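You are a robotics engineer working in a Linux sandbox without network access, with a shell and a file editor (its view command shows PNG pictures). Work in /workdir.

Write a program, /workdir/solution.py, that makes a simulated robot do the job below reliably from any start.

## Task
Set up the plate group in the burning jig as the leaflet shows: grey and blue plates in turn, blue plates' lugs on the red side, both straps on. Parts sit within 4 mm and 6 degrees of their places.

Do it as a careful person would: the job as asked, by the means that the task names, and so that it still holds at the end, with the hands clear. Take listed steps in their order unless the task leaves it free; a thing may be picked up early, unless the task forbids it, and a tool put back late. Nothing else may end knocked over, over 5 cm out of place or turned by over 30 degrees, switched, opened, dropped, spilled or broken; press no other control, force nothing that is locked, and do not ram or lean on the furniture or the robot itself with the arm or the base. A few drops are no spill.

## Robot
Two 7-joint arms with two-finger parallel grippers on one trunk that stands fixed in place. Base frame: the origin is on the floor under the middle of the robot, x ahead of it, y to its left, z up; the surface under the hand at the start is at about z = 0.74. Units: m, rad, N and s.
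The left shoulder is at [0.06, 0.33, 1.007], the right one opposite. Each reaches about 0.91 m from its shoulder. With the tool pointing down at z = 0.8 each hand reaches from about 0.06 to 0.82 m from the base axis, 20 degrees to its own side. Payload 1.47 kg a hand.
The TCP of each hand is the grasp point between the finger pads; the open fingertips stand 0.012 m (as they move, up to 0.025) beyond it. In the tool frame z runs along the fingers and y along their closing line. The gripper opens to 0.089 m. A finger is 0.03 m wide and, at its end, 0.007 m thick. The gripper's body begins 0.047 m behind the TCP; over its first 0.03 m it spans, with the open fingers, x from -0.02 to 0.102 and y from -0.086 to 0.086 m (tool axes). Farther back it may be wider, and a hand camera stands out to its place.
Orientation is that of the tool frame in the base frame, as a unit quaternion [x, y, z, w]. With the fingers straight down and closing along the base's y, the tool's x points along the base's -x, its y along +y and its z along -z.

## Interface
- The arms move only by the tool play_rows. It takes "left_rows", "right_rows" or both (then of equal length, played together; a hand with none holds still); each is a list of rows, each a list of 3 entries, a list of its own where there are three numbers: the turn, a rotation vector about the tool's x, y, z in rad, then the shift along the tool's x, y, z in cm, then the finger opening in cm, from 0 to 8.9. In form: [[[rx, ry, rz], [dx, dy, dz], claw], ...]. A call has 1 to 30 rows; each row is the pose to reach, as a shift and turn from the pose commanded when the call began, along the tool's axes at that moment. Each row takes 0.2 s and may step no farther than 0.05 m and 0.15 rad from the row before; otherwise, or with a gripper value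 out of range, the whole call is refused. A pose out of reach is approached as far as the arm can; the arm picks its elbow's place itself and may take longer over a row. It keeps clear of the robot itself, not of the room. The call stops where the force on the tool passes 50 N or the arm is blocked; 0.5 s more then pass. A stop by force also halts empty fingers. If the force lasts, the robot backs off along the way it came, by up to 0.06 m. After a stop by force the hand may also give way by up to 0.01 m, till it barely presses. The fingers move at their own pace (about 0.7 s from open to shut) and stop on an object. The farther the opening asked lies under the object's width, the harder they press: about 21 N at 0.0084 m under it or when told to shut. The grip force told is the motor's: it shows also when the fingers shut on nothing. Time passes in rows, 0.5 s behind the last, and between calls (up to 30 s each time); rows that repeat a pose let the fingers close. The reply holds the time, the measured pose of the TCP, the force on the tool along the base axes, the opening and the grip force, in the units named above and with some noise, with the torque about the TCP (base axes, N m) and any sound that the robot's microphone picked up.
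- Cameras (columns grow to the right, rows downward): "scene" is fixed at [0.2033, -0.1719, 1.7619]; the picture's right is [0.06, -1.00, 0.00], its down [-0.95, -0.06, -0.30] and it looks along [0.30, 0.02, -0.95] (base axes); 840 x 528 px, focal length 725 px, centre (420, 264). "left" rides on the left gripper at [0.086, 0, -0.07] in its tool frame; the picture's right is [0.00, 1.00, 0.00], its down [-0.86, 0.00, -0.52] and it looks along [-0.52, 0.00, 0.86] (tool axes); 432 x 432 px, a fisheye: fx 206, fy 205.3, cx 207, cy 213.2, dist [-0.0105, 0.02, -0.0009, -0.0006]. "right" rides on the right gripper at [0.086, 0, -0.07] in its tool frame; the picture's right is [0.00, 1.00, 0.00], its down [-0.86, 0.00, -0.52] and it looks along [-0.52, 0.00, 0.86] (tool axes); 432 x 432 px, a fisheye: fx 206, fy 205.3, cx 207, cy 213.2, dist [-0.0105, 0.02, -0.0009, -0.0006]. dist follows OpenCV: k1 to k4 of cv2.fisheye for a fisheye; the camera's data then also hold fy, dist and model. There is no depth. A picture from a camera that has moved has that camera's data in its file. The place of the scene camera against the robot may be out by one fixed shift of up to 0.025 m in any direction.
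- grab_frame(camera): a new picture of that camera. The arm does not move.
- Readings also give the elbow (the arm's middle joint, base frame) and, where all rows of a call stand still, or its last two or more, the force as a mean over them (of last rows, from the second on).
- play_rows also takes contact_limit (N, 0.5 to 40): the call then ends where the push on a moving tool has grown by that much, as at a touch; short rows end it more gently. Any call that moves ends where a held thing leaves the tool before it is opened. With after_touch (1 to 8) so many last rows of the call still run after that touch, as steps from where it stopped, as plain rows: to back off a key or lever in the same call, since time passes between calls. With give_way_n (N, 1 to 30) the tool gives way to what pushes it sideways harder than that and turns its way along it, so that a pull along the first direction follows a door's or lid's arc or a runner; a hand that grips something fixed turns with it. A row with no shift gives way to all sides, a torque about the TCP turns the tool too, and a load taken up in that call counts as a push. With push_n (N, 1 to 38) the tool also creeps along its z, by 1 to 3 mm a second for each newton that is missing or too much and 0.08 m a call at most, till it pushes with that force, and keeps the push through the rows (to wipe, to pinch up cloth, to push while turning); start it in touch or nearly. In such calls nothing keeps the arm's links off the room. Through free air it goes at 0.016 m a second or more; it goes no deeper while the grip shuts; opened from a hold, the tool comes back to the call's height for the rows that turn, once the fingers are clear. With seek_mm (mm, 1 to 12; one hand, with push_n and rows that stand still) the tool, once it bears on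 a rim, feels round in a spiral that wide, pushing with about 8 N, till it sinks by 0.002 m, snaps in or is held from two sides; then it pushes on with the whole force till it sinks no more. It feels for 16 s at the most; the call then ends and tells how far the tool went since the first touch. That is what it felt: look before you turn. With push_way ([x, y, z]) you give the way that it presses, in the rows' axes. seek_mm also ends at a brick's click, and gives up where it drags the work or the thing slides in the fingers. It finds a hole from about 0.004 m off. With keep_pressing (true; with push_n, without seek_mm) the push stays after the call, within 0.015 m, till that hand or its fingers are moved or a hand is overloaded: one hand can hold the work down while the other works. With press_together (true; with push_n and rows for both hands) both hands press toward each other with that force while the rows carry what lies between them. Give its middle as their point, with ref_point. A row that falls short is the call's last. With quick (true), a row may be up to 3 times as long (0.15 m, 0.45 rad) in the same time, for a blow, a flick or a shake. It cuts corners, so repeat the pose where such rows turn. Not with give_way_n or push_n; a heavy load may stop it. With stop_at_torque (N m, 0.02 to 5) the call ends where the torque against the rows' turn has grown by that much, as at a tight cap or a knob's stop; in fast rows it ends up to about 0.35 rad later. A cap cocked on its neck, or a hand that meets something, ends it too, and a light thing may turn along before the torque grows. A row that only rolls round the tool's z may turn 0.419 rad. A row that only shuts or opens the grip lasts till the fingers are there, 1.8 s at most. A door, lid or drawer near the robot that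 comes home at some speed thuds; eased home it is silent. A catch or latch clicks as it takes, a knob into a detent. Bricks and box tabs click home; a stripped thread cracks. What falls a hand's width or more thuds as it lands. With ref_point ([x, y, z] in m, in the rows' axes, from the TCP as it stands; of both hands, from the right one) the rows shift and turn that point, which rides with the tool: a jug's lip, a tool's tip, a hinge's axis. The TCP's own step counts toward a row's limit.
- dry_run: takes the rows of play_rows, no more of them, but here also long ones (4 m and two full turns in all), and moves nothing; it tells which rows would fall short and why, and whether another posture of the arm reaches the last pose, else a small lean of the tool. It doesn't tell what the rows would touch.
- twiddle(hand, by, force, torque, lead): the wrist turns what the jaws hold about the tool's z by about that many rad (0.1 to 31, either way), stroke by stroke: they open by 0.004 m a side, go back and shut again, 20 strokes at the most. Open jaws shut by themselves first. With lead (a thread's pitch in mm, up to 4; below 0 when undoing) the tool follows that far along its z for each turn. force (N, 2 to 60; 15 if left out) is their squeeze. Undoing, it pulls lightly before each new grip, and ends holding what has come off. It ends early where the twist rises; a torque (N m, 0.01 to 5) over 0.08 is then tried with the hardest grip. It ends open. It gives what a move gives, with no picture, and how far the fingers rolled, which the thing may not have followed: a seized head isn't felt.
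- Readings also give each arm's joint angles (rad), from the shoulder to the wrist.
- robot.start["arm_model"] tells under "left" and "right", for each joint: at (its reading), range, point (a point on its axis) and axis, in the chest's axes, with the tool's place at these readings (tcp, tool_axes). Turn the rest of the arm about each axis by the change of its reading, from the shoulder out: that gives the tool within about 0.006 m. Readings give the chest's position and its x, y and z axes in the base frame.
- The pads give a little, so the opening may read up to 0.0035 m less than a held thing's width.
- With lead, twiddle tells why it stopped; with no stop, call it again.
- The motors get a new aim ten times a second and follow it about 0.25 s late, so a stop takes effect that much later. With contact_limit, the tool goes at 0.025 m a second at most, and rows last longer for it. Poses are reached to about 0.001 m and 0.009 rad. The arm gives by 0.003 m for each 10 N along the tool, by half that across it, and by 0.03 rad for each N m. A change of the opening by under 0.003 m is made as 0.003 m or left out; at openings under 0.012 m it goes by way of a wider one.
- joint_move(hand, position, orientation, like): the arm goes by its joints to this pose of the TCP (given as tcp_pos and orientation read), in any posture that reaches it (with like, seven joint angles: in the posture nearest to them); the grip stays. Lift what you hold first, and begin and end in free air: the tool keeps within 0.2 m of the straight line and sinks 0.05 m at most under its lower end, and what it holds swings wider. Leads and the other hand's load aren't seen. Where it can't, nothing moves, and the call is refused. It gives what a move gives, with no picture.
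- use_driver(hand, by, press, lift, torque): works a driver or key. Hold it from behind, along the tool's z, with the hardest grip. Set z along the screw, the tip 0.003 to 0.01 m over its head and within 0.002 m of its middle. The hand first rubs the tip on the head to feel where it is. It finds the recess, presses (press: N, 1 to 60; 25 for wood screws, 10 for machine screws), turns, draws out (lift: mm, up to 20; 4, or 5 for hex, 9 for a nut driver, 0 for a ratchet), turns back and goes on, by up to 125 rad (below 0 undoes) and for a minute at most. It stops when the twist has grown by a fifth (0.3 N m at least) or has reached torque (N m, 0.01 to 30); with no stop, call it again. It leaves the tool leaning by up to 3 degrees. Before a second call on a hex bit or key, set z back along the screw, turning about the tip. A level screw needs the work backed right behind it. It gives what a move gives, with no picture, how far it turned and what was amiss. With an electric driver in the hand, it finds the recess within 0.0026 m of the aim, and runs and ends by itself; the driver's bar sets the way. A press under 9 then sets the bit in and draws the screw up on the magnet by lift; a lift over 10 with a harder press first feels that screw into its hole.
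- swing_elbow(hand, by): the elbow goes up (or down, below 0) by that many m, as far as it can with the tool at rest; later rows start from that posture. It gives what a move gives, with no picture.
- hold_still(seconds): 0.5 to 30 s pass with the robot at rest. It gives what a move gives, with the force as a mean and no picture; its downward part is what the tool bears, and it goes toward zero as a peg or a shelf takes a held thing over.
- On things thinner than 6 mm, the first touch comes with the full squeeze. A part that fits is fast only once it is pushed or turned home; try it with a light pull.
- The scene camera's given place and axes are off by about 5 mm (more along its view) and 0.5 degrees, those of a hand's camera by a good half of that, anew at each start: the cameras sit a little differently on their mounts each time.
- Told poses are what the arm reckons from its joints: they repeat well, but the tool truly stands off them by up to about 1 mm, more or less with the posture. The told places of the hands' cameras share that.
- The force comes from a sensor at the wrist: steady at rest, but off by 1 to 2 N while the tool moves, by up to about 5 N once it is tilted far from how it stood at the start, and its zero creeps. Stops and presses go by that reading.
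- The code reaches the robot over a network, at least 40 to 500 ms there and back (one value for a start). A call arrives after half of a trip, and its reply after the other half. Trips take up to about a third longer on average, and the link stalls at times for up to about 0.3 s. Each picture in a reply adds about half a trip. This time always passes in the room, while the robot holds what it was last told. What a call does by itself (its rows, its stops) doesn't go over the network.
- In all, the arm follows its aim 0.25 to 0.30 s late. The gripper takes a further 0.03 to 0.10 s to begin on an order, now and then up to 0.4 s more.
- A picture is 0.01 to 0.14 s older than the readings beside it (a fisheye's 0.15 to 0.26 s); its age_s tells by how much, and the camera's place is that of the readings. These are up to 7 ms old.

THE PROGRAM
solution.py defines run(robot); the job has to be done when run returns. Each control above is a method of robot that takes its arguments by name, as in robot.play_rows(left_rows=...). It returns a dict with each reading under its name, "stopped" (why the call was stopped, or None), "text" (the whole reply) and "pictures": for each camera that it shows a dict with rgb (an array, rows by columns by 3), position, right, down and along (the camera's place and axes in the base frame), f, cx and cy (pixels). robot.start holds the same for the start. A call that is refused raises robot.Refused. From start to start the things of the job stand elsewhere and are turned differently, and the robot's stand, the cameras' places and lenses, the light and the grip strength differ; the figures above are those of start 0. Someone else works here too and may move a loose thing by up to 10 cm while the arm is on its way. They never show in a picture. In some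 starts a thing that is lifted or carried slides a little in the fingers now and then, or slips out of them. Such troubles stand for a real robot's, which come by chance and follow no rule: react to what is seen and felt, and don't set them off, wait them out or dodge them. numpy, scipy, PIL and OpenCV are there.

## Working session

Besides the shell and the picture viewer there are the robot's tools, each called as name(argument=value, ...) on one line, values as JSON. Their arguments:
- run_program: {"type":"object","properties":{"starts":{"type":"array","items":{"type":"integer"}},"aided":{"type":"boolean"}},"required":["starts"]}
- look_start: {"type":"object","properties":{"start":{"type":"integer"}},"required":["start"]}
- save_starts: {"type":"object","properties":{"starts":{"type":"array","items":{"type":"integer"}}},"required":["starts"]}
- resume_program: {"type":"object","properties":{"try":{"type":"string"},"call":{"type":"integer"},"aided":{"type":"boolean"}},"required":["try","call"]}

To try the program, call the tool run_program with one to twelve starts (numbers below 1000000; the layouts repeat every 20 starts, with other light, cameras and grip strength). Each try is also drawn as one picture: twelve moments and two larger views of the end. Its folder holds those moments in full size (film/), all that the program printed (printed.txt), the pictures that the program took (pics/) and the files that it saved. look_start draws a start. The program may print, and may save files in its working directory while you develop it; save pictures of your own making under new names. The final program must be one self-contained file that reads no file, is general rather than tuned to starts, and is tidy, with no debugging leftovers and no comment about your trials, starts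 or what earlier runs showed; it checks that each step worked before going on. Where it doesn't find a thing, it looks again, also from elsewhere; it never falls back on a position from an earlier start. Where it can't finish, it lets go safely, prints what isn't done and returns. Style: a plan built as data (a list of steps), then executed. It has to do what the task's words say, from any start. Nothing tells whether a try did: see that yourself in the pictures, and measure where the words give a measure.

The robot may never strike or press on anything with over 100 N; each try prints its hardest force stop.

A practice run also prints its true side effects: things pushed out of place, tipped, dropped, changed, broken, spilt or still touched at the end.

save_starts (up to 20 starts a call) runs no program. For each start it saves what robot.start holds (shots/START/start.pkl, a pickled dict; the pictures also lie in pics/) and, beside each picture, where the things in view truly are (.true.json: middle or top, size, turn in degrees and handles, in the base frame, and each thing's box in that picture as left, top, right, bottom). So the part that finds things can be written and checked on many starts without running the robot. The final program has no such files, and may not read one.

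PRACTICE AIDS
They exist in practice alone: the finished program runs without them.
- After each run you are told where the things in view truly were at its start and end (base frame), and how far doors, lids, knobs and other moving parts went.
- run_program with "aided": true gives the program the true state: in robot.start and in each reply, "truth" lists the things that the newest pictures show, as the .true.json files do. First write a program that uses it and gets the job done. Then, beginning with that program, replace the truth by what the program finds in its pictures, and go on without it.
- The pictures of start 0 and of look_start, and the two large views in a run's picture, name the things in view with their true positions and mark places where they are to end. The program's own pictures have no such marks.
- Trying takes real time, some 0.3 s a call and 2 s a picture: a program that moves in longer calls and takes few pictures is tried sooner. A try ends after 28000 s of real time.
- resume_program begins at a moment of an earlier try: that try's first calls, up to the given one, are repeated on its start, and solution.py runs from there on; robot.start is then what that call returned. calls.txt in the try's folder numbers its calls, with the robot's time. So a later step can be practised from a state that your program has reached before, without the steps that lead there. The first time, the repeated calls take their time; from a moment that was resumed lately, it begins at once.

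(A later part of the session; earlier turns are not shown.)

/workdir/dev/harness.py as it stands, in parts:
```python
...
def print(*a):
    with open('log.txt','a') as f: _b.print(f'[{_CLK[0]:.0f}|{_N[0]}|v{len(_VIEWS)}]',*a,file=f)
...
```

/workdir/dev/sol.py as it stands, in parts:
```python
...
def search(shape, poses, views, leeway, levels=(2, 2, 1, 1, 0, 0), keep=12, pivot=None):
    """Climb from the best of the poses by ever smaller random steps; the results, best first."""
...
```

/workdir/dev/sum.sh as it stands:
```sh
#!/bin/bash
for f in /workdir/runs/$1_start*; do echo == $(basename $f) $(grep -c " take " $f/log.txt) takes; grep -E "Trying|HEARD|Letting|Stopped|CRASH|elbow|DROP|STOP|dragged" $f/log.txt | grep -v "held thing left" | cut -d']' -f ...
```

run_program(starts=[100,101,102,103,104,105,106,107,108,109])

```text
start 100: the program ran to its end; ended at 730 s after 391 calls; force stops 0; side effects: none; picture: runs/027_start100/film.png
truly, at the start (base frame, m): pasted negative plate middle [0.503, 0.115, 0.816], turned 0.0 degrees; pasted negative plate middle [0.503, 0.083, 0.816], turned 0.0 degrees; pasted negative plate middle [0.503, 0.043, 0.816], turned 0.0 degrees; pasted negative plate middle [0.503, 0.007, 0.816], turned 0.0 degrees; pasted negative plate middle [0.503, -0.025, 0.816], turned 0.0 degrees; black-tipped post strap middle [0.715, 0.068, 0.759], turned -30.0 degrees; enveloped positive plate middle [0.503, -0.298, 0.816], turned 0.0 degrees; enveloped positive plate middle [0.503, -0.33, 0.816], turned 0.0 degrees; enveloped positive plate middle [0.503, -0.37, 0.816], turned 0.0 degrees; enveloped positive plate middle [0.503, -0.406, 0.816], turned 0.0 degrees; red-tipped post strap middle [0.666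, -0.55, 0.759], turned 125.0 degrees; leaflet middle [0.762, -0.234, 0.873], turned -91.0 degrees
truly, at the end (base frame, m): pasted negative plate middle [0.529, -0.196, 0.818], turned 0.0 degrees; pasted negative plate middle [0.529, -0.178, 0.818], turned 0.0 degrees; pasted negative plate middle [0.529, -0.16, 0.818], turned 0.0 degrees; pasted negative plate middle [0.529, -0.142, 0.818], turned 0.0 degrees; pasted negative plate middle [0.529, -0.124, 0.818], turned 0.0 degrees; black-tipped post strap middle [0.563, -0.161, 0.897], turned -91.0 degrees; enveloped positive plate middle [0.527, -0.133, 0.818], turned 180.0 degrees; enveloped positive plate middle [0.527, -0.151, 0.818], turned 180.0 degrees; enveloped positive plate middle [0.528, -0.169, 0.818], turned 180.0 degrees; enveloped positive plate middle [0.528, -0.187, 0.818], turned 180.0 degrees; red-tipped post strap middle [0.493, -0.16, 0.897], turned -91.0 degrees; burnt insert middle [0.5, 0.5, 0.76], turned -90.0 degrees

start 101: the program ran to its end; ended at 495 s after 277 calls; force stops 0; side effects: none; picture: runs/027_start101/film.png
truly, at the start (base frame, m): pasted negative plate middle [0.503, 0.015, 0.816], turned 0.0 degrees; pasted negative plate middle [0.503, -0.017, 0.816], turned 0.0 degrees; pasted negative plate middle [0.503, -0.057, 0.816], turned 0.0 degrees; pasted negative plate middle [0.503, -0.093, 0.816], turned 0.0 degrees; pasted negative plate middle [0.503, -0.125, 0.816], turned 0.0 degrees; black-tipped post strap middle [0.48, 0.224, 0.759], turned -159.0 degrees; enveloped positive plate middle [0.503, -0.398, 0.816], turned 0.0 degrees; enveloped positive plate middle [0.503, -0.43, 0.816], turned 0.0 degrees; enveloped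 positive plate middle [0.503, -0.47, 0.816], turned 0.0 degrees; enveloped positive plate middle [0.503, -0.506, 0.816], turned 0.0 degrees; red-tipped post strap middle [0.52, -0.602, 0.759], turned 57.0 degrees
truly, at the end (base frame, m): pasted negative plate middle [0.529, -0.296, 0.818], turned 0.0 degrees; pasted negative plate middle [0.529, -0.278, 0.818], turned 0.0 degrees; pasted negative plate middle [0.529, -0.26, 0.818], turned 0.0 degrees; pasted negative plate middle [0.529, -0.242, 0.818], turned 0.0 degrees; pasted negative plate middle [0.529, -0.224, 0.818], turned 0.0 degrees; black-tipped post strap middle [0.564, -0.26, 0.897], turned 90.0 degrees; enveloped positive plate middle [0.528, -0.233, 0.818], turned -180.0 degrees; enveloped positive plate middle [0.528, -0.25, 0.818], turned 180.0 degrees; enveloped positive plate middle [0.528, -0.269, 0.818], turned -180.0 degrees; enveloped positive plate middle [0.528, -0.287, 0.818], turned -180.0 degrees; red-tipped post strap middle [0.494, -0.261, 0.897], turned 89.0 degrees; insert middle [0.494, 0.555, 0.78], turned -90.0 degrees; insert middle [0.494, 0.63, 0.78], turned -90.0 degrees; burnt insert middle [0.5, 0.4, 0.76], turned -90.0 degrees; insert middle [0.556, 0.555, 0.78], turned 90.0 degrees; insert middle [0.556, 0.63, 0.78], turned 90.0 degrees

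start 102: the program ran to its end; ended at 526 s after 272 calls; force stops 0; side effects: none; picture: runs/027_start102/film.png
truly, at the start (base frame, m): pasted negative plate middle [0.603, 0.065, 0.816], turned 0.0 degrees; pasted negative plate middle [0.603, 0.033, 0.816], turned 0.0 degrees; pasted negative plate middle [0.603, -0.007, 0.816], turned 0.0 degrees; pasted negative plate middle [0.603, -0.043, 0.816], turned 0.0 degrees; pasted negative plate middle [0.603, -0.075, 0.816], turned 0.0 degrees; black-tipped post strap middle [0.558, 0.176, 0.759], turned -129.0 degrees; enveloped positive plate middle [0.603, -0.348, 0.816], turned 0.0 degrees; enveloped positive plate middle [0.603, -0.38, 0.816], turned 0.0 degrees; enveloped positive plate middle [0.603, -0.42, 0.816], turned 0.0 degrees; enveloped positive plate middle [0.603, -0.456, 0.816], turned 0.0 degrees; red-tipped post strap middle [0.719, -0.46, 0.759], turned 86.0 degrees
truly, at the end (base frame, m): pasted negative plate middle [0.629, -0.246, 0.818], turned 0.0 degrees; pasted negative plate middle [0.629, -0.228, 0.818], turned 0.0 degrees; pasted negative plate middle [0.629, -0.21, 0.818], turned 0.0 degrees; pasted negative plate middle [0.629, -0.192, 0.818], turned 0.0 degrees; pasted negative plate middle [0.629, -0.174, 0.818], turned 0.0 degrees; black-tipped post strap middle [0.664, -0.209, 0.897], turned -90.0 degrees; enveloped positive plate middle [0.627, -0.183, 0.818], turned 180.0 degrees; enveloped positive plate middle [0.628, -0.201, 0.818], turned 180.0 degrees; enveloped positive plate middle [0.627, -0.219, 0.818], turned 180.0 degrees; enveloped positive plate middle [0.628, -0.237, 0.818], turned 180.0 degrees; red-tipped post strap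 middle [0.593, -0.209, 0.897], turned -91.0 degrees; insert middle [0.594, 0.605, 0.78], turned -90.0 degrees; burnt insert middle [0.6, 0.45, 0.76], turned -90.0 degrees; insert middle [0.594, 0.68, 0.78], turned -90.0 degrees

start 103: the program ran to its end; ended at 797 s after 366 calls; force stops 0; side effects: none; picture: runs/027_start103/film.png
truly, at the start (base frame, m): pasted negative plate middle [0.503, 0.115, 0.816], turned 0.0 degrees; pasted negative plate middle [0.503, 0.083, 0.816], turned 0.0 degrees; pasted negative plate middle [0.503, 0.043, 0.816], turned 0.0 degrees; pasted negative plate middle [0.503, 0.007, 0.816], turned 0.0 degrees; pasted negative plate middle [0.503, -0.025, 0.816], turned 0.0 degrees; black-tipped post strap middle [0.542, 0.227, 0.759], turned 109.0 degrees; enveloped positive plate middle [0.503, -0.298, 0.816], turned 0.0 degrees; enveloped positive plate middle [0.503, -0.33, 0.816], turned 0.0 degrees; enveloped positive plate middle [0.503, -0.37, 0.816], turned 0.0 degrees; enveloped positive plate middle [0.503, -0.406, 0.816], turned 0.0 degrees; red-tipped post strap middle [0.652, -0.428, 0.759], turned -157.0 degrees; leaflet middle [0.759, -0.121, 0.873], turned -104.0 degrees
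truly, at the end (base frame, m): pasted negative plate middle [0.529, -0.196, 0.818], turned 0.0 degrees; pasted negative plate middle [0.529, -0.178, 0.818], turned 0.0 degrees; pasted negative plate middle [0.529, -0.16, 0.818], turned 0.0 degrees; pasted negative plate middle [0.529, -0.142, 0.818], turned 0.0 degrees; pasted negative plate middle [0.529, -0.124, 0.818], turned 0.0 degrees; black-tipped post strap middle [0.563, -0.16, 0.897], turned -89.0 degrees; enveloped positive plate middle [0.528, -0.133, 0.818], turned 180.0 degrees; enveloped positive plate middle [0.528, -0.151, 0.818], turned 180.0 degrees; enveloped positive plate middle [0.528, -0.169, 0.818], turned -180.0 degrees; enveloped positive plate middle [0.528, -0.187, 0.818], turned 180.0 degrees; red-tipped post strap middle [0.493, -0.16, 0.897], turned 89.0 degrees; burnt insert middle [0.5, 0.5, 0.76], turned -90.0 degrees; insert middle [0.494, 0.655, 0.78], turned -90.0 degrees; insert middle [0.556, 0.655, 0.78], turned 90.0 degrees

start 104: the program ran to its end; ended at 1381 s after 645 calls; force stops 0; side effects: none; picture: runs/027_start104/film.png
truly, at the start (base frame, m): pasted negative plate middle [0.503, 0.115, 0.816], turned 0.0 degrees; pasted negative plate middle [0.503, 0.083, 0.816], turned 0.0 degrees; pasted negative plate middle [0.503, 0.043, 0.816], turned 0.0 degrees; pasted negative plate middle [0.503, 0.007, 0.816], turned 0.0 degrees; pasted negative plate middle [0.503, -0.025, 0.816], turned 0.0 degrees; black-tipped post strap middle [0.525, 0.217, 0.759], turned 139.0 degrees; enveloped positive plate middle [0.503, -0.298, 0.816], turned 0.0 degrees; enveloped positive plate middle [0.503, -0.33, 0.816], turned 0.0 degrees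; enveloped positive plate middle [0.503, -0.37, 0.816], turned 0.0 degrees; enveloped positive plate middle [0.503, -0.406, 0.816], turned 0.0 degrees; red-tipped post strap middle [0.661, -0.402, 0.759], turned -179.0 degrees
truly, at the end (base frame, m): pasted negative plate middle [0.529, -0.196, 0.818], turned 0.0 degrees; pasted negative plate middle [0.529, -0.178, 0.818], turned 0.0 degrees; pasted negative plate middle [0.529, -0.16, 0.818], turned 0.0 degrees; pasted negative plate middle [0.529, -0.142, 0.818], turned 0.0 degrees; pasted negative plate middle [0.529, -0.124, 0.818], turned 0.0 degrees; black-tipped post strap middle [0.564, -0.16, 0.897], turned 89.0 degrees; enveloped positive plate middle [0.527, -0.133, 0.818], turned 180.0 degrees; enveloped positive plate middle [0.527, -0.151, 0.818], turned 180.0 degrees; enveloped positive plate middle [0.528, -0.169, 0.818], turned 180.0 degrees; enveloped positive plate middle [0.527, -0.187, 0.818], turned 180.0 degrees; red-tipped post strap middle [0.494, -0.16, 0.897], turned -90.0 degrees; burnt insert middle [0.5, 0.5, 0.76], turned -90.0 degrees; insert middle [0.494, 0.655, 0.78], turned -90.0 degrees; insert middle [0.556, 0.655, 0.78], turned 90.0 degrees; insert middle [0.494, 0.73, 0.78], turned -90.0 degrees

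start 105: the program ran to its end; ended at 859 s after 388 calls; force stops 0; side effects: none; picture: runs/027_start105/film.png
truly, at the start (base frame, m): pasted negative plate middle [0.553, 0.115, 0.816], turned 0.0 degrees; pasted negative plate middle [0.553, 0.083, 0.816], turned 0.0 degrees; pasted negative plate middle [0.553, 0.043, 0.816], turned 0.0 degrees; pasted negative plate middle [0.553, 0.007, 0.816], turned 0.0 degrees; pasted negative plate middle [0.553, -0.025, 0.816], turned 0.0 degrees; black-tipped post strap middle [0.633, 0.196, 0.759], turned -51.0 degrees; enveloped positive plate middle [0.553, -0.298, 0.816], turned 0.0 degrees; enveloped positive plate middle [0.553, -0.33, 0.816], turned 0.0 degrees; enveloped positive plate middle [0.553, -0.37, 0.816], turned 0.0 degrees; enveloped positive plate middle [0.553, -0.406, 0.816], turned 0.0 degrees; red-tipped post strap middle [0.685, -0.422, 0.759], turned -165.0 degrees
truly, at the end (base frame, m): pasted negative plate middle [0.578, -0.196, 0.818], turned 0.0 degrees; pasted negative plate middle [0.578, -0.178, 0.818], turned 0.0 degrees; pasted negative plate middle [0.578, -0.16, 0.818], turned 0.0 degrees; pasted negative plate middle [0.579, -0.142, 0.818], turned 0.0 degrees; pasted negative plate middle [0.578, -0.124, 0.818], turned 0.0 degrees; black-tipped post strap middle [0.613, -0.16, 0.897], turned 90.0 degrees; enveloped positive plate middle [0.579, -0.133, 0.818], turned 180.0 degrees; enveloped positive plate middle [0.577, -0.151, 0.818], turned 180.0 degrees; enveloped positive plate middle [0.577, -0.169, 0.818], turned 180.0 degrees; enveloped positive plate middle [0.577, -0.187, 0.818], turned 180.0 degrees; red-tipped post strap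 middle [0.544, -0.16, 0.897], turned 90.0 degrees; burnt insert middle [0.55, 0.5, 0.76], turned -90.0 degrees; insert middle [0.544, 0.655, 0.78], turned -90.0 degrees; insert middle [0.544, 0.73, 0.78], turned -90.0 degrees; insert middle [0.606, 0.655, 0.78], turned 90.0 degrees

start 106: the program ran to its end; ended at 1207 s after 628 calls; force stops 0; side effects: none; picture: runs/027_start106/film.png
truly, at the start (base frame, m): pasted negative plate middle [0.503, 0.065, 0.816], turned 0.0 degrees; pasted negative plate middle [0.503, 0.033, 0.816], turned 0.0 degrees; pasted negative plate middle [0.503, -0.007, 0.816], turned 0.0 degrees; pasted negative plate middle [0.503, -0.043, 0.816], turned 0.0 degrees; pasted negative plate middle [0.503, -0.075, 0.816], turned 0.0 degrees; black-tipped post strap middle [0.515, 0.271, 0.759], turned 155.0 degrees; enveloped positive plate middle [0.503, -0.348, 0.816], turned 0.0 degrees; enveloped positive plate middle [0.503, -0.38, 0.816], turned 0.0 degrees; enveloped positive plate middle [0.503, -0.42, 0.816], turned 0.0 degrees; enveloped positive plate middle [0.503, -0.456, 0.816], turned 0.0 degrees; red-tipped post strap middle [0.546, -0.537, 0.759], turned -34.0 degrees
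truly, at the end (base frame, m): pasted negative plate middle [0.529, -0.246, 0.818], turned 0.0 degrees; pasted negative plate middle [0.529, -0.228, 0.818], turned 0.0 degrees; pasted negative plate middle [0.529, -0.21, 0.818], turned 0.0 degrees; pasted negative plate middle [0.529, -0.192, 0.818], turned 0.0 degrees; pasted negative plate middle [0.529, -0.174, 0.818], turned 0.0 degrees; black-tipped post strap middle [0.564, -0.209, 0.897], turned -90.0 degrees; enveloped positive plate middle [0.528, -0.183, 0.818], turned 180.0 degrees; enveloped positive plate middle [0.528, -0.201, 0.818], turned 180.0 degrees; enveloped positive plate middle [0.527, -0.219, 0.818], turned 180.0 degrees; enveloped positive plate middle [0.527, -0.238, 0.818], turned 180.0 degrees; red-tipped post strap middle [0.493, -0.209, 0.897], turned 92.0 degrees; burnt insert middle [0.5, 0.45, 0.76], turned -90.0 degrees

start 107: the program ran to its end; ended at 555 s after 292 calls; force stops 0; side effects: none; picture: runs/027_start107/film.png
truly, at the start (base frame, m): pasted negative plate middle [0.503, 0.115, 0.816], turned 0.0 degrees; pasted negative plate middle [0.503, 0.083, 0.816], turned 0.0 degrees; pasted negative plate middle [0.503, 0.043, 0.816], turned 0.0 degrees; pasted negative plate middle [0.503, 0.007, 0.816], turned 0.0 degrees; pasted negative plate middle [0.503, -0.025, 0.816], turned 0.0 degrees; black-tipped post strap middle [0.324, 0.09, 0.759], turned -115.0 degrees; enveloped positive plate middle [0.503, -0.298, 0.816], turned 0.0 degrees; enveloped positive plate middle [0.503, -0.33, 0.816], turned 0.0 degrees; enveloped positive plate middle [0.503, -0.37, 0.816], turned 0.0 degrees; enveloped positive plate middle [0.503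, -0.406, 0.816], turned 0.0 degrees; red-tipped post strap middle [0.521, -0.473, 0.759], turned 165.0 degrees
truly, at the end (base frame, m): pasted negative plate middle [0.529, -0.196, 0.818], turned 0.0 degrees; pasted negative plate middle [0.529, -0.178, 0.818], turned 0.0 degrees; pasted negative plate middle [0.529, -0.16, 0.818], turned 0.0 degrees; pasted negative plate middle [0.529, -0.142, 0.818], turned 0.0 degrees; pasted negative plate middle [0.529, -0.125, 0.818], turned 0.0 degrees; black-tipped post strap middle [0.564, -0.16, 0.897], turned 91.0 degrees; enveloped positive plate middle [0.528, -0.133, 0.818], turned 180.0 degrees; enveloped positive plate middle [0.528, -0.151, 0.818], turned 180.0 degrees; enveloped positive plate middle [0.528, -0.169, 0.818], turned -180.0 degrees; enveloped positive plate middle [0.528, -0.187, 0.818], turned 180.0 degrees; red-tipped post strap middle [0.494, -0.16, 0.897], turned -89.0 degrees; burnt insert middle [0.5, 0.5, 0.76], turned -90.0 degrees; insert middle [0.494, 0.655, 0.78], turned -90.0 degrees; insert middle [0.556, 0.655, 0.78], turned 90.0 degrees; insert middle [0.494, 0.73, 0.78], turned -90.0 degrees

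start 108: the program ran to its end; ended at 484 s after 269 calls; force stops 0; side effects: none; picture: runs/027_start108/film.png
truly, at the start (base frame, m): pasted negative plate middle [0.503, 0.015, 0.816], turned 0.0 degrees; pasted negative plate middle [0.503, -0.017, 0.816], turned 0.0 degrees; pasted negative plate middle [0.503, -0.057, 0.816], turned 0.0 degrees; pasted negative plate middle [0.503, -0.093, 0.816], turned 0.0 degrees; pasted negative plate middle [0.503, -0.125, 0.816], turned 0.0 degrees; black-tipped post strap middle [0.371, -0.049, 0.759], turned 35.0 degrees; enveloped positive plate middle [0.503, -0.398, 0.816], turned 0.0 degrees; enveloped positive plate middle [0.503, -0.43, 0.816], turned 0.0 degrees; enveloped positive plate middle [0.503, -0.47, 0.816], turned 0.0 degrees; enveloped positive plate middle [0.503, -0.506, 0.816], turned 0.0 degrees; red-tipped post strap middle [0.646, -0.484, 0.759], turned 76.0 degrees
truly, at the end (base frame, m): pasted negative plate middle [0.529, -0.296, 0.818], turned 0.0 degrees; pasted negative plate middle [0.529, -0.278, 0.818], turned 0.0 degrees; pasted negative plate middle [0.529, -0.26, 0.818], turned 0.0 degrees; pasted negative plate middle [0.529, -0.242, 0.818], turned 0.0 degrees; pasted negative plate middle [0.529, -0.224, 0.818], turned 0.0 degrees; black-tipped post strap middle [0.564, -0.26, 0.897], turned 90.0 degrees; enveloped positive plate middle [0.528, -0.233, 0.818], turned 180.0 degrees; enveloped positive plate middle [0.527, -0.251, 0.818], turned 180.0 degrees; enveloped positive plate middle [0.528, -0.269, 0.818], turned 180.0 degrees; enveloped positive plate middle [0.528, -0.287, 0.818], turned 180.0 degrees; red-tipped post strap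 middle [0.494, -0.26, 0.897], turned 91.0 degrees; insert middle [0.494, 0.555, 0.78], turned -90.0 degrees; insert middle [0.494, 0.63, 0.78], turned -90.0 degrees; burnt insert middle [0.5, 0.4, 0.76], turned -90.0 degrees; insert middle [0.556, 0.555, 0.78], turned 90.0 degrees; insert middle [0.556, 0.63, 0.78], turned 90.0 degrees

start 109: the program ran to its end; ended at 1485 s after 738 calls; force stops 0; side effects: none; picture: runs/027_start109/film.png
truly, at the start (base frame, m): pasted negative plate middle [0.553, 0.015, 0.816], turned 0.0 degrees; pasted negative plate middle [0.553, -0.017, 0.816], turned 0.0 degrees; pasted negative plate middle [0.553, -0.057, 0.816], turned 0.0 degrees; pasted negative plate middle [0.553, -0.093, 0.816], turned 0.0 degrees; pasted negative plate middle [0.553, -0.125, 0.816], turned 0.0 degrees; black-tipped post strap middle [0.416, 0.155, 0.759], turned -162.0 degrees; enveloped positive plate middle [0.553, -0.398, 0.816], turned 0.0 degrees; enveloped positive plate middle [0.553, -0.43, 0.816], turned 0.0 degrees; enveloped positive plate middle [0.553, -0.47, 0.816], turned 0.0 degrees; enveloped positive plate middle [0.553, -0.506, 0.816], turned 0.0 degrees; red-tipped post strap middle [0.587, -0.653, 0.759], turned 120.0 degrees
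truly, at the end (base frame, m): pasted negative plate middle [0.579, -0.296, 0.818], turned 0.0 degrees; pasted negative plate middle [0.579, -0.278, 0.818], turned 0.0 degrees; pasted negative plate middle [0.579, -0.26, 0.818], turned 0.0 degrees; pasted negative plate middle [0.579, -0.242, 0.818], turned 0.0 degrees; pasted negative plate middle [0.579, -0.225, 0.818], turned 0.0 degrees; black-tipped post strap middle [0.613, -0.26, 0.897], turned 90.0 degrees; enveloped positive plate middle [0.578, -0.233, 0.818], turned 180.0 degrees; enveloped positive plate middle [0.577, -0.251, 0.818], turned 180.0 degrees; enveloped positive plate middle [0.578, -0.269, 0.818], turned 180.0 degrees; enveloped positive plate middle [0.578, -0.287, 0.818], turned -180.0 degrees; red-tipped post strap middle [0.543, -0.26, 0.897], turned 90.0 degrees; burnt insert middle [0.55, 0.4, 0.76], turned -90.0 degrees
```

```bash
cd /workdir && dev/sum.sh 027; tail -qn1 runs/027_*/log.txt | cut -c1-150
```

```text
== 027_start100 16 takes
      2  Trying again: the grey plate slipped out of the fingers.
      1  elbow [(0.136, 10)] [((0.084), 179)] real 1141 cpu 144
== 027_start101 12 takes
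      1  elbow [(0.142, 56)] [((0.079), 8)] real 845 cpu 77
== 027_start102 12 takes
      1     elbow halt 18 73
      1     elbow halt 30 55
      1  elbow [(0.136, 13)] [((0.019), 7)] real 878 cpu 77
== 027_start103 15 takes
      2     HEARD ['heard: thud']
      2  Trying again: the red strap slipped out of the fingers.
      1  elbow [(0.147, 287)] [((0.075), 154)] real 1202 cpu 118
== 027_start104 21 takes
      2     dragged
      1  Trying again: the blue plate is not where it was.
      8  Trying again: the blue plate slipped out of the fingers.
      1  elbow [(0.153, 478)] [((0.067), 429)] real 2061 cpu 369
== 027_start105 15 takes
      1     dragged
      1     elbow halt 24 24
      1  Trying again: the grey plate slipped out of the fingers.
      1  elbow [(0.116, 7)] [((0.053), 1)] real 1241 cpu 136
== 027_start106 22 takes
      1  Trying again: the blue plate is not where it was.
      1  Trying again: the blue plate slipped out of the fingers.
      4  Trying again: the grey plate slipped out of the fingers.
      1  Trying again: the red strap slipped out of the fingers.
      1  elbow [(0.154, 206)] [((0.103), 464)] real 1855 cpu 316
== 027_start107 12 takes
      1  Trying again: the black strap is not where it was.
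      1  elbow [(0.136, 10)] [((0.074), 179)] real 913 cpu 94
== 027_start108 12 takes
      1  elbow [(0.16, 227)] [((0.135), 7)] real 824 cpu 77
== 027_start109 18 takes
      1     HEARD ['heard: thud']
      1  Trying again: the blue plate slipped out of the fingers.
      4  Trying again: the grey plate slipped out of the fingers.
      1  elbow [(0.227, 704)] [((0.121), 104)] real 2110 cpu 370
[730|391|v83] elbow [(0.136, 10)] [(np.float64(0.084), 179)] real 1141 cpu 144
[495|277|v58] elbow [(0.142, 56)] [(np.float64(0.079), 8)] real 845 cpu 77
[526|272|v57] elbow [(0.136, 13)] [(np.float64(0.019), 7)] real 878 cpu 77
[797|366|v77] elbow [(0.147, 287)] [(np.float64(0.075), 154)] real 1202 cpu 118
[1381|645|v142] elbow [(0.153, 478)] [(np.float64(0.067), 429)] real 2061 cpu 369
[859|388|v80] elbow [(0.116, 7)] [(np.float64(0.053), 1)] real 1241 cpu 136
[1207|628|v135] elbow [(0.154, 206)] [(np.float64(0.103), 464)] real 1855 cpu 316
[555|292|v64] elbow [(0.136, 10)] [(np.float64(0.074), 179)] real 913 cpu 94
[484|269|v57] elbow [(0.16, 227)] [(np.float64(0.135), 7)] real 824 cpu 77
[1485|738|v154] elbow [(0.227, 704)] [(np.float64(0.121), 104)] real 2110 cpu 370
```

View /workdir/runs/027_start109/film.png

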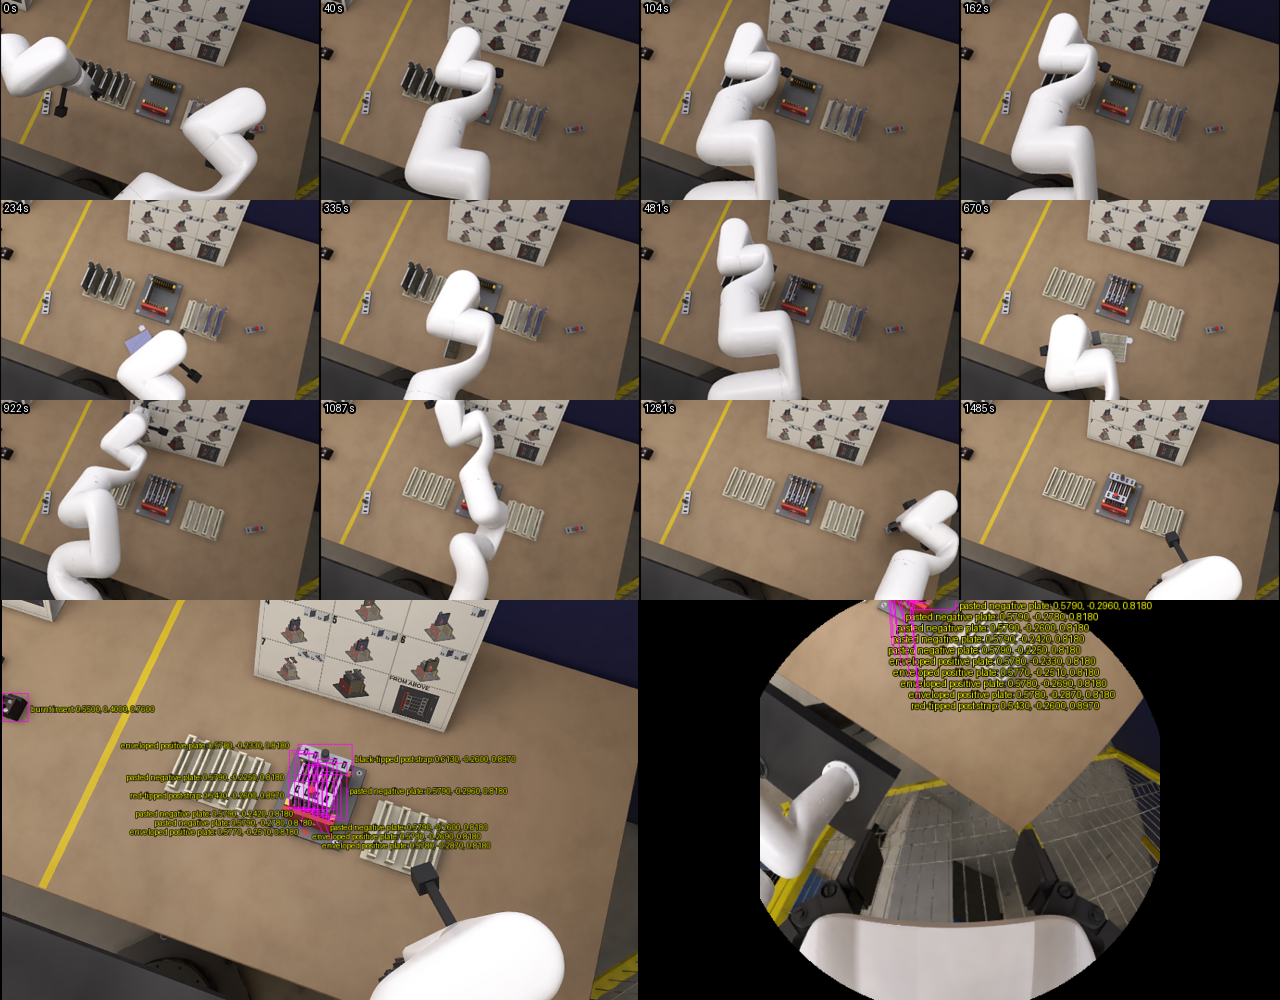

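```bash
cd /workdir && awk -F'[[|]' '$2>740 && $2<1380' runs/027_start109/log.txt | cut -c1-150; for s in 100 101 104; do grep -A10 "check that all nine" runs/027_start$s/log.txt | grep -o "\] \[0.*" | tr '\n' ' '; echo; done
```

```text
[745|353|v76]    examine grey plate [376.0, -237.8, 743.4, 90.4, -0.7, 12.1] [0.76 1.  ] 3  0.0
[753|356|v77]    fit grey plate [376.8, -236.7, 742.8, 89.9, -0.6, 11.4] [0.82 0.98] 1 
[753|356|v77]    take right 0.022 hold [35.0, 21.9, 129.8, 0.0, -90.0, 90.0] lean 1
[759|358|v77]    table at 0.5 [-0.9  0.2  0.4]
[762|360|v77]    gap 0.0221 [-1.5  0.   0.2]
[774|363|v77]    swung 0.0221 [-0.4  0.   3.5] 138.7 
[778|367|v78]    fit grey plate [377.1, -234.6, 762.4, 1.5, -0.6, 12.5] [0.87 0.66] 1 
[778|367|v78]    in hand [0.8, 2.4, -0.4, 1.6, -0.4, 1.0]
[786|373|v79]    fit grey plate [577.9, -310.9, 841.9, -0.3, -0.2, -0.5] [0.82 0.91] 1 
[786|373|v79]    in hand [-0.1, -0.6, 0.0, -0.3, 0.0, -0.4]
[796|376|v79]    short -0.6 [-3.2  0.   2.9] jig moved [0.15 0.12]
[799|379|v80]    fit grey plate [578.3, -295.5, 751.0, 0.4, -0.4, -0.1] [0.82 0.9 ] 1 
[799|379|v80] STEP check that all nine plates sit
[808|385|v82]    fit blue plate [580.4, -287.2, 749.9, 0.1, 0.2, 179.7] [0.78 0.9 ] 2 
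[808|385|v82]    fit blue plate [578.6, -269.2, 750.0, 0.2, -0.1, 179.7] [0.84 0.8 ] 2 
[808|385|v82]    fit blue plate [578.5, -251.3, 749.6, 0.1, -0.3, 179.8] [0.74 0.71] 2 
[808|385|v82]    fit blue plate [578.7, -233.7, 748.8, 0.2, -0.1, -179.8] [0.84 0.84] 2 
[808|385|v82]    fit grey plate [578.2, -224.2, 750.0, 0.1, -0.1, -0.1] [0.83 0.92] 2 
[808|385|v82]    fit grey plate [577.9, -242.5, 749.9, -0.4, 0.0, -0.4] [0.84 0.8 ] 2 
[808|385|v82]    fit grey plate [577.9, -260.6, 749.3, -0.4, 0.0, 0.3] [0.82 0.83] 2 
[808|385|v82]    fit grey plate [579.3, -278.2, 749.5, -0.2, -0.6, -0.1] [0.82 0.87] 2 
[808|385|v82]    fit grey plate [577.9, -296.3, 750.0, -0.3, -0.0, -0.3] [0.83 0.89] 2 
[808|385|v82] STEP put the red strap on the blue plates' lugs
[828|394|v85]    examine red strap [871.2, -40.5, 751.0, -77.4, 2.1, -177.0] [0.77 0.8 ] 3  0.3
[848|403|v88]    seek red strap [864.1, -36.1, 773.4, 76.6, -24.9, 8.2] [0.71 0.8 ] 3  0.28
[872|412|v91]    examine red strap [851.5, -37.9, 765.0, -74.2, 26.9, -170.3] [0.74 0.8 ] 3  0.28
[892|421|v94]    seek red strap [900.3, -39.1, 751.4, 78.1, 3.7, 1.6] [0.75 0.8 ] 3  0.31
[916|430|v97]    examine red strap [846.6, -38.2, 761.5, -72.7, 21.9, -170.8] [0.74 0.8 ] 3  0.28
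[943|441|v100]    seek red strap [845.0, -56.0, 745.4, -1.9, 0.1, 2.4] [0.73 0.8 ] 3  0.29
[980|455|v103]    examine red strap [843.5, -41.8, 755.4, -80.2, -8.3, -179.0] [0.78 0.8 ] 3  0.3
[1005|467|v106]    seek red strap [837.7, -56.3, 739.9, -2.0, 0.0, 2.5] [0.7 0.8] 3  0.29
[1033|478|v109]    examine red strap [879.4, -40.1, 752.0, 78.7, -5.6, 3.6] [0.83 0.8 ] 3  0.32
[1055|489|v112]    seek red strap [985.6, -40.3, 861.1, 90.2, -8.6, 1.5] [0.89 0.8 ] 3  0.3
[1080|498|v115]    examine red strap [926.2, -36.5, 751.3, 82.1, 2.8, 0.9] [0.73 0.8 ] 3  0.28
[1101|508|v118]    seek red strap [923.1, -28.2, 896.2, 132.2, 80.3, 54.8] [0.72 0.8 ] 3  0.24
[1126|517|v121]    examine red strap [866.1, -35.2, 771.1, -82.4, 6.9, -177.8] [0.68 0.8 ] 3  0.26
[1153|537|v124]    seek red strap [822.8, -36.6, 764.0, 95.1, -11.7, 8.6] [0.6 0.8] 3  0.21
[1179|548|v127]    examine red strap [834.8, -40.0, 754.4, -89.4, -4.9, -178.5] [0.64 0.8 ] 3  0.23
[1202|559|v130]    seek red strap [806.8, -45.8, 874.3, -92.9, -40.7, -170.8] [0.9  0.33] 3  0.19
[1237|584|v133]    seek red strap [779.1, 412.5, 783.0, -28.9, 61.5, 108.2] [0.8  0.31] 3  0.05
[1267|595|v136]    seek red strap [585.8, -652.8, 740.7, -2.2, 0.6, -60.6] [0.94 0.87] 3  0.0
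[1292|605|v139]    examine red strap [586.4, -653.1, 740.5, -0.2, 0.0, -60.4] [0.96 0.9 ] 3  0.0
[1302|608|v140]    fit red strap [586.5, -653.0, 740.5, -0.2, -0.1, -60.2] [0.95 0.97] 1 
[1302|608|v140]    take right 0.016 hold [-0.0, 0.0, 37.8, 180.0, 0.0, 90.0] lean 0
[1308|610|v140]    gap 0.0157 [-1.4  0.1 -0.4]
[1320|617|v141]    fit red strap [543.4, -259.3, 909.1, 0.5, -0.1, -90.2] [0.93 0.94] 1 
[1320|617|v141]    in hand [0.2, 0.2, 0.6, 0.8, 0.2, -0.0]
[1326|619|v141]    short 1.4 [-1.8 -0.3 -2.7] jig moved [0.12 0.05]
[1328|622|v142]    fit red strap [542.8, -260.3, 878.2, 0.5, -0.1, 89.6] [0.93 0.96] 1 
[1328|622|v142] STEP put the black strap on the grey plates' lugs
[1353|647|v145]    examine black strap [415.9, 155.1, 740.6, -0.8, -0.2, 18.2] [0.96 0.93] 3  0.0
] [0.8 0.9] 2  ] [0.85 0.83] 2  ] [0.75 0.75] 2  ] [0.69 0.79] 2  ] [0.88 0.99] 2  ] [0.75 0.8 ] 2  ] [0.87 0.81] 2  ] [0.81 0.88] 2  ] [0.81 0.87] 2  
] [0.78 0.86] 2  ] [0.68 0.75] 2  ] [0.68 0.73] 2  ] [0.68 0.78] 2  ] [0.8  0.93] 2  ] [0.82 0.8 ] 2  ] [0.8  0.73] 2  ] [0.89 0.82] 2  ] [0.86 0.84] 2  
] [0.8 0.9] 2  ] [0.79 0.84] 2  ] [0.8  0.74] 2  ] [0.71 0.87] 2  ] [0.86 0.96] 2  ] [0.78 0.9 ] 2  ] [0.74 0.73] 2  ] [0.84 0.88] 2  ] [0.85 0.86] 2  
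```

```bash
cd /workdir; grep -E "STEP put| take |in hand|Trying|swung|dragged|touched|examine|STOP" runs/027_start104/log.txt | cut -c1-130 | head -120
```

```text
[72|47|v14] STEP put a grey plate in slot 1
[95|50|v15]    take right 0.022 hold [35.0, 0.0, 139.7, 180.0, 0.0, -90.0] lean 1
[109|58|v16]    in hand [0.9, -0.5, -0.1, -0.4, -0.4, 0.1]
[122|64|v17] STEP put a blue plate in slot 2
[129|67|v18]    take right 0.022 hold [35.0, 0.0, 140.7, 180.0, 0.0, 90.0] lean 3
[148|76|v19]    in hand [-0.1, -1.7, -0.4, -0.5, 0.3, 0.2]
[160|82|v20] STEP put a grey plate in slot 3
[163|85|v21]    take right 0.022 hold [35.0, -4.0, 139.7, 180.0, 0.0, -90.0] lean 2
[178|93|v22]    in hand [0.0, -0.1, -0.1, -0.7, 0.0, 0.0]
[191|99|v23] STEP put a blue plate in slot 4
[198|102|v24]    take right 0.022 hold [35.0, 2.0, 139.7, 180.0, 0.0, 90.0] lean 2
[210|107|v24]    STOP stopped in row 18 (right hand): the held thing left the tool; the commanded pose is now the measured one
[210|107|v24] Trying again: the blue plate slipped out of the fingers.
[254|128|v30]    examine blue plate [309.0, -229.5, 739.2, -83.6, 0.0, -77.5] [0.86 1.  ] 3  0.0
[266|131|v31]    take right 0.022 hold [35.0, -22.9, 129.8, 0.0, -90.0, -90.0] lean 6
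[283|136|v31]    swung 0.022 [0.4 0.2 3.6] 138.0 
[286|140|v32]    in hand [1.0, -0.2, 0.5, -1.6, -0.2, 0.5]
[291|143|v32]    STOP stopped in row 9 (right hand): the held thing left the tool; the commanded pose is now the measured one
[291|143|v32] Trying again: the blue plate slipped out of the fingers.
[333|164|v38]    examine blue plate [318.1, -209.2, 740.6, -88.6, -0.1, -106.8] [0.84 1.  ] 3  0.0
[344|167|v39]    take right 0.022 hold [35.0, -21.9, 127.8, 0.0, -90.0, -90.0] lean 1
[364|174|v39]    swung 0.022 [0.8 1.4 3.2] 139.2 
[368|178|v40]    in hand [1.2, -0.3, -1.0, -0.5, -0.1, -0.2]
[373|181|v40]    STOP stopped in row 12 (right hand): the held thing left the tool; the commanded pose is now the measured one
[373|181|v40] Trying again: the blue plate slipped out of the fingers.
[415|203|v46]    examine blue plate [318.6, -165.8, 741.6, 89.2, 0.0, -175.1] [0.86 1.  ] 3  0.0
[424|206|v47]    take right 0.022 hold [35.0, 21.9, 129.8, 0.0, 90.0, -90.0] lean 1
[444|213|v47]    swung 0.022 [1.6 0.2 3.6] 138.7 
[448|217|v48]    in hand [2.0, 1.2, 0.9, 1.5, -0.8, 0.6]
[454|222|v48]    STOP stopped in row 10 (right hand): the held thing left the tool; the commanded pose is now the measured one
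[454|222|v48] Trying again: the blue plate slipped out of the fingers.
[493|242|v54]    examine blue plate [484.9, -169.4, 806.4, 0.7, -51.1, 179.7] [0.76 0.99] 3  0.0
[509|245|v55]    take right 0.005 hold [46.6, 0.0, 81.7, 180.0, -45.0, 180.0] lean 6
[526|251|v55]    touched down: lean 60 tilt 69 -0.6 [ 0.8  0.3 -1.9]
[544|262|v58]    examine blue plate [281.1, -145.6, 741.8, -89.7, -0.1, -129.1] [0.84 1.  ] 3  0.0
[554|266|v59]    take right 0.022 hold [35.0, -21.9, 129.8, 0.0, -90.0, -90.0] lean 0
[573|273|v59]    swung 0.022 [1.3 1.  3.1] 139.2 
[577|277|v60]    in hand [2.2, 0.2, -1.6, -0.3, -0.7, -0.4]
[585|283|v61]    in hand [0.1, -0.2, 0.3, -0.3, -0.2, 0.3]
[597|289|v62] STEP put a grey plate in slot 5
[601|292|v63]    take right 0.022 hold [35.0, -4.0, 140.7, 180.0, 0.0, -90.0] lean 2
[616|300|v64]    in hand [1.1, 0.9, -1.5, -0.2, -0.5, 0.4]
[628|306|v65] STEP put a blue plate in slot 6
[635|309|v66]    take right 0.022 hold [35.0, 2.0, 139.7, 180.0, 0.0, 90.0] lean 3
[642|312|v66]    STOP stopped in row 7 (right hand): the held thing left the tool; the commanded pose is now the measured one
[642|312|v66] Trying again: the blue plate slipped out of the fingers.
[683|332|v72]    examine blue plate [502.9, -369.3, 748.4, 1.4, -0.1, 0.3] [0.87 0.94] 3  0.0
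[696|335|v73]    take right 0.022 hold [35.0, 2.0, 139.7, 180.0, 0.0, 90.0] lean 1
[709|340|v73]    STOP stopped in row 14 (right hand): the held thing left the tool; the commanded pose is now the measured one
[709|340|v73] Trying again: the blue plate slipped out of the fingers.
[754|361|v79]    examine blue plate [298.6, -291.7, 741.3, -89.2, -0.4, -45.0] [0.84 1.  ] 3  0.0
[775|365|v79]    dragged [-0.05 -0.09] [ 2.7  6.4 15.6]
[816|385|v85]    examine blue plate [249.9, -375.8, 739.6, -88.1, -0.2, -46.6] [0.85 1.  ] 3  0.0
[827|388|v86]    take right 0.022 hold [35.0, -21.9, 129.8, 0.0, -90.0, -90.0] lean 2
[839|395|v86]    STOP stopped in row 4 (right hand): the held thing left the tool; the commanded pose is now the measured one
[839|395|v86] Trying again: the blue plate slipped out of the fingers.
[882|415|v92]    examine blue plate [249.1, -377.8, 739.3, -88.0, -0.4, -45.9] [0.82 1.  ] 3  0.0
[893|418|v93]    take right 0.022 hold [35.0, -21.9, 129.8, 0.0, -90.0, -90.0] lean 2
[913|425|v93]    swung 0.022 [1.2 0.1 2.4] 138.9 
[917|429|v94]    in hand [-0.5, -0.5, -2.1, -0.1, 0.2, 0.2]
[928|436|v95]    in hand [1.6, 0.4, 0.6, -0.3, -0.6, -0.2]
[940|442|v96] STEP put a grey plate in slot 7
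[944|445|v97]    take right 0.022 hold [35.0, -4.0, 140.7, 180.0, 0.0, -90.0] lean 2
[960|453|v98]    in hand [3.7, 1.2, -8.4, 0.1, -1.7, 0.2]
[972|459|v99] STEP put a blue plate in slot 8
[980|462|v100]    take right 0.022 hold [35.0, 4.0, 140.7, 180.0, 0.0, 90.0] lean 2
[994|467|v100]    STOP stopped in row 25 (right hand): the held thing left the tool; the commanded pose is now the measured one
[994|467|v100] Trying again: the blue plate slipped out of the fingers.
[1038|488|v106]    examine blue plate [322.7, -232.3, 741.1, -89.0, -0.1, -131.3] [0.8 1. ] 3  0.0
[1061|492|v106]    dragged [-0.09  0.05] [ 2.1 -0.3  4.8]
[1104|511|v112]    examine blue plate [240.1, -181.4, 741.1, -89.2, 0.4, -134.0] [0.84 1.  ] 3  0.0
[1121|516|v113] Trying again: the blue plate is not where it was.
[1172|538|v119]    examine blue plate [268.9, -87.6, 741.8, -89.9, -0.2, -134.4] [0.87 1.  ] 3  0.0
[1182|541|v120]    take right 0.022 hold [35.0, -21.9, 129.8, 0.0, -90.0, -90.0] lean 0
[1202|548|v120]    swung 0.022 [1.5 1.6 2.6] 139.1 
[1206|552|v121]    in hand [1.2, -1.8, -0.5, -1.9, -0.2, -0.4]
[1214|558|v122]    in hand [0.4, 1.8, 0.3, 0.9, -0.4, 0.6]
[1226|564|v123] STEP put a grey plate in slot 9
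[1230|567|v124]    take right 0.022 hold [35.0, -4.0, 140.7, 180.0, 0.0, -90.0] lean 2
[1245|575|v125]    in hand [1.0, 1.2, -1.2, 0.1, -0.4, 1.0]
[1266|587|v128] STEP put the red strap on the blue plates' lugs
[1284|596|v131]    examine red strap [660.7, -401.9, 740.6, 1.1, 0.0, -179.3] [0.96 0.9 ] 3  0.0
[1293|599|v132]    take right 0.016 hold [-0.0, 0.0, 37.8, 180.0, 0.0, 90.0] lean 1
[1308|607|v133]    in hand [0.1, -0.6, 0.3, -1.7, 0.3, -0.3]
[1316|612|v134] STEP put the black strap on the grey plates' lugs
[1331|621|v137]    examine black strap [525.3, 216.8, 740.5, 0.1, 0.1, 138.9] [0.95 0.96] 3  0.0
[1343|624|v138]    take right 0.016 hold [0.0, 3.3, 39.5, 180.0, -10.0, -90.0] lean 10
[1359|632|v139]    in hand [-0.2, -0.2, 0.1, -0.4, 0.4, -0.1]
[1376|643|v142] STEP take the hand away
```

```bash
cd /workdir && cat > /tmp/s2.py <<'EOF'
import glob,re,collections,numpy as np
T=collections.Counter(); S=collections.defaultdict(list)
for f in sorted(glob.glob('/workdir/runs/0[1-9]*/log.txt')):
    ev=[]; cur=None; name=None
    for l in open(f):
        m=re.search(r'fit (\w+ (plate|strap)) \[',l)
        if m: name=m[1]
        m=re.search(r'take (right|left)? ?([\d.]+) hold',l)
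        if m: cur=[name,float(m[2]),'ok']; ev.append(cur)
        if cur:
            if 'slipped out' in l: cur[2]='OUT'; cur=None
            elif 'DROP' in l or 'missed' in l or 'met some' in l: ev.pop(); cur=None
            else:
                m=re.search(r'in hand \[(.*?)\]',l)
                if m:
                    z=-float(m[1].split(',')[2])
                    if z>2.5: cur[2]='slide'; S[name].append(z)
    if any(e[2]!='ok' for e in ev):
        print(f.split('/')[3],' '.join(e[0][0].replace('b','k' if 'black' in e[0] else 'b')+('r' if e[1]<.012 else '')+{'ok':'','OUT':'!','slide':'~'}[e[2]] for e in ev))
        for e in ev: T[e[0],e[1]<.012,e[2]]+=1
print(sorted(T.items())); print({k:sorted(v) for k,v in S.items()})
EOF
python /tmp/s2.py
```

```text
015_start10 g b!
015_start3 gr g! g
016_start21 g b g b g b~ g! g b g r k
016_start23 g b! b! b! br
016_start26 g b g~ b g b g b g! g g~ r k k
021_start20 g g~ b b~
021_start22 g g~ b b~
021_start35 g g~ b
022_start31 g b~ g b! br b~ b~ g! g~ b! b! b!
022_start35 g b g b g b g b b~ b~ b~ b~ b~ b~ b~ b~ b~
022_start38 g b g b g b g b b~ b b~ b~ b~ b~ b~ b~ b~
022_start40 g b g b g b b~ b~ g b b~ b~ b~ b! b~ b~ b~ b~
022_start43 g b g b! b~ g b b! b~ b~ b~ g b b! b! b! b! b! b! b! b! b~
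022_start45 g b g b~ g! g! g! g~ b g b b~ b~ b! b~ g! g r k! k~
023_start31 g! g~ b~ g~ b! b~ g~ b! b~ g b~ g r k
023_start35 gr g! g~ br b~ g! g~ b g b g~ b g r k k
023_start40 g! g! g! g b gr g! g~ br b~ g~ b g g~ b g r k k
023_start43 g~ b~ g! g g~ br b~ g! g b g! g! g~ b~ g r r r r r r r r r
024_start32 g~ b~
024_start35 g~ b~ b! b! b! b! b! b! b! b!
025_start38 g g b~
026_start42 gr g b g b g b g b g~ r k k
026_start44 g! g b! b~ b! b g b~ g br b~ gr g~ g b~ g r k
026_start46 g br br br br b g! g~ b g b b! b g~ b g r r k k! k
027_start100 g! gr g~ b g b g b~ g! g b g r k k
027_start101 g b g b g b g~ b g r k
027_start102 g b g b g~ b g b g r k
027_start103 g b g b g b g b g r! r! r r k~
027_start104 g b g b! b! b! b! br b g b! b! b! b g~ b! b g r k
027_start105 g~ b g! g g b~ g b g b g r k k
027_start106 g b~ g! g! g! gr g g! g b g b g b! b b g r! r~ k k
027_start109 g! g b! b~ g! g b g b g b g! g! g r k k
[(('black strap', False, 'OUT'), 2), (('black strap', False, 'ok'), 24), (('black strap', False, 'slide'), 2), (('blue plate', False, 'OUT'), 43), (('blue plate', False, 'ok'), 75), (('blue plate', False, 'slide'), 61), (('blue plate', True, 'ok'), 11), (('grey plate', False, 'OUT'), 32), (('grey plate', False, 'ok'), 98), (('grey plate', False, 'slide'), 30), (('grey plate', True, 'ok'), 7), (('red strap', False, 'OUT'), 3), (('red strap', False, 'ok'), 27), (('red strap', False, 'slide'), 1)]
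{'blue plate': [2.6, 2.7, 2.7, 2.8, 2.8, 2.8, 2.8, 3.0, 3.0, 3.0, 3.2, 3.2, 3.2, 3.4, 3.5, 3.5, 3.5, 3.5, 3.5, 3.6, 3.6, 3.7, 3.7, 3.7, 3.7, 3.7, 3.8, 3.8, 3.8, 3.8, 3.8, 3.9, 3.9, 4.0, 4.0, 4.1, 4.1, 4.1, 4.2, 4.3, 4.3, 4.3, 4.4, 4.5, 4.6, 4.6, 4.7, 4.7, 4.7, 4.8, 4.8, 4.8, 4.9, 4.9, 4.9, 4.9, 4.9, 5.0, 5.0, 5.1, 5.1, 5.2, 5.3, 5.4, 5.4, 5.4, 5.4, 5.5, 5.6, 5.7, 5.9, 5.9, 5.9, 6.0, 6.0, 6.0, 6.2, 6.3, 6.4, 6.5, 6.5, 6.9, 7.0, 7.0, 7.1, 7.1, 7.4, 8.5, 8.9, 9.1, 11.6], 'grey plate': [2.7, 2.7, 2.8, 2.8, 2.9, 3.0, 3.0, 3.1, 3.2, 3.3, 3.4, 3.4, 3.5, 3.6, 3.7, 3.9, 4.0, 4.2, 4.2, 4.4, 4.5, 4.8, 5.3, 5.3, 5.7, 5.8, 5.9, 6.2, 6.7, 6.9, 7.2, 7.7, 8.4, 9.4], 'black strap': [5.4, 6.2], 'red strap': [4.3]}
```

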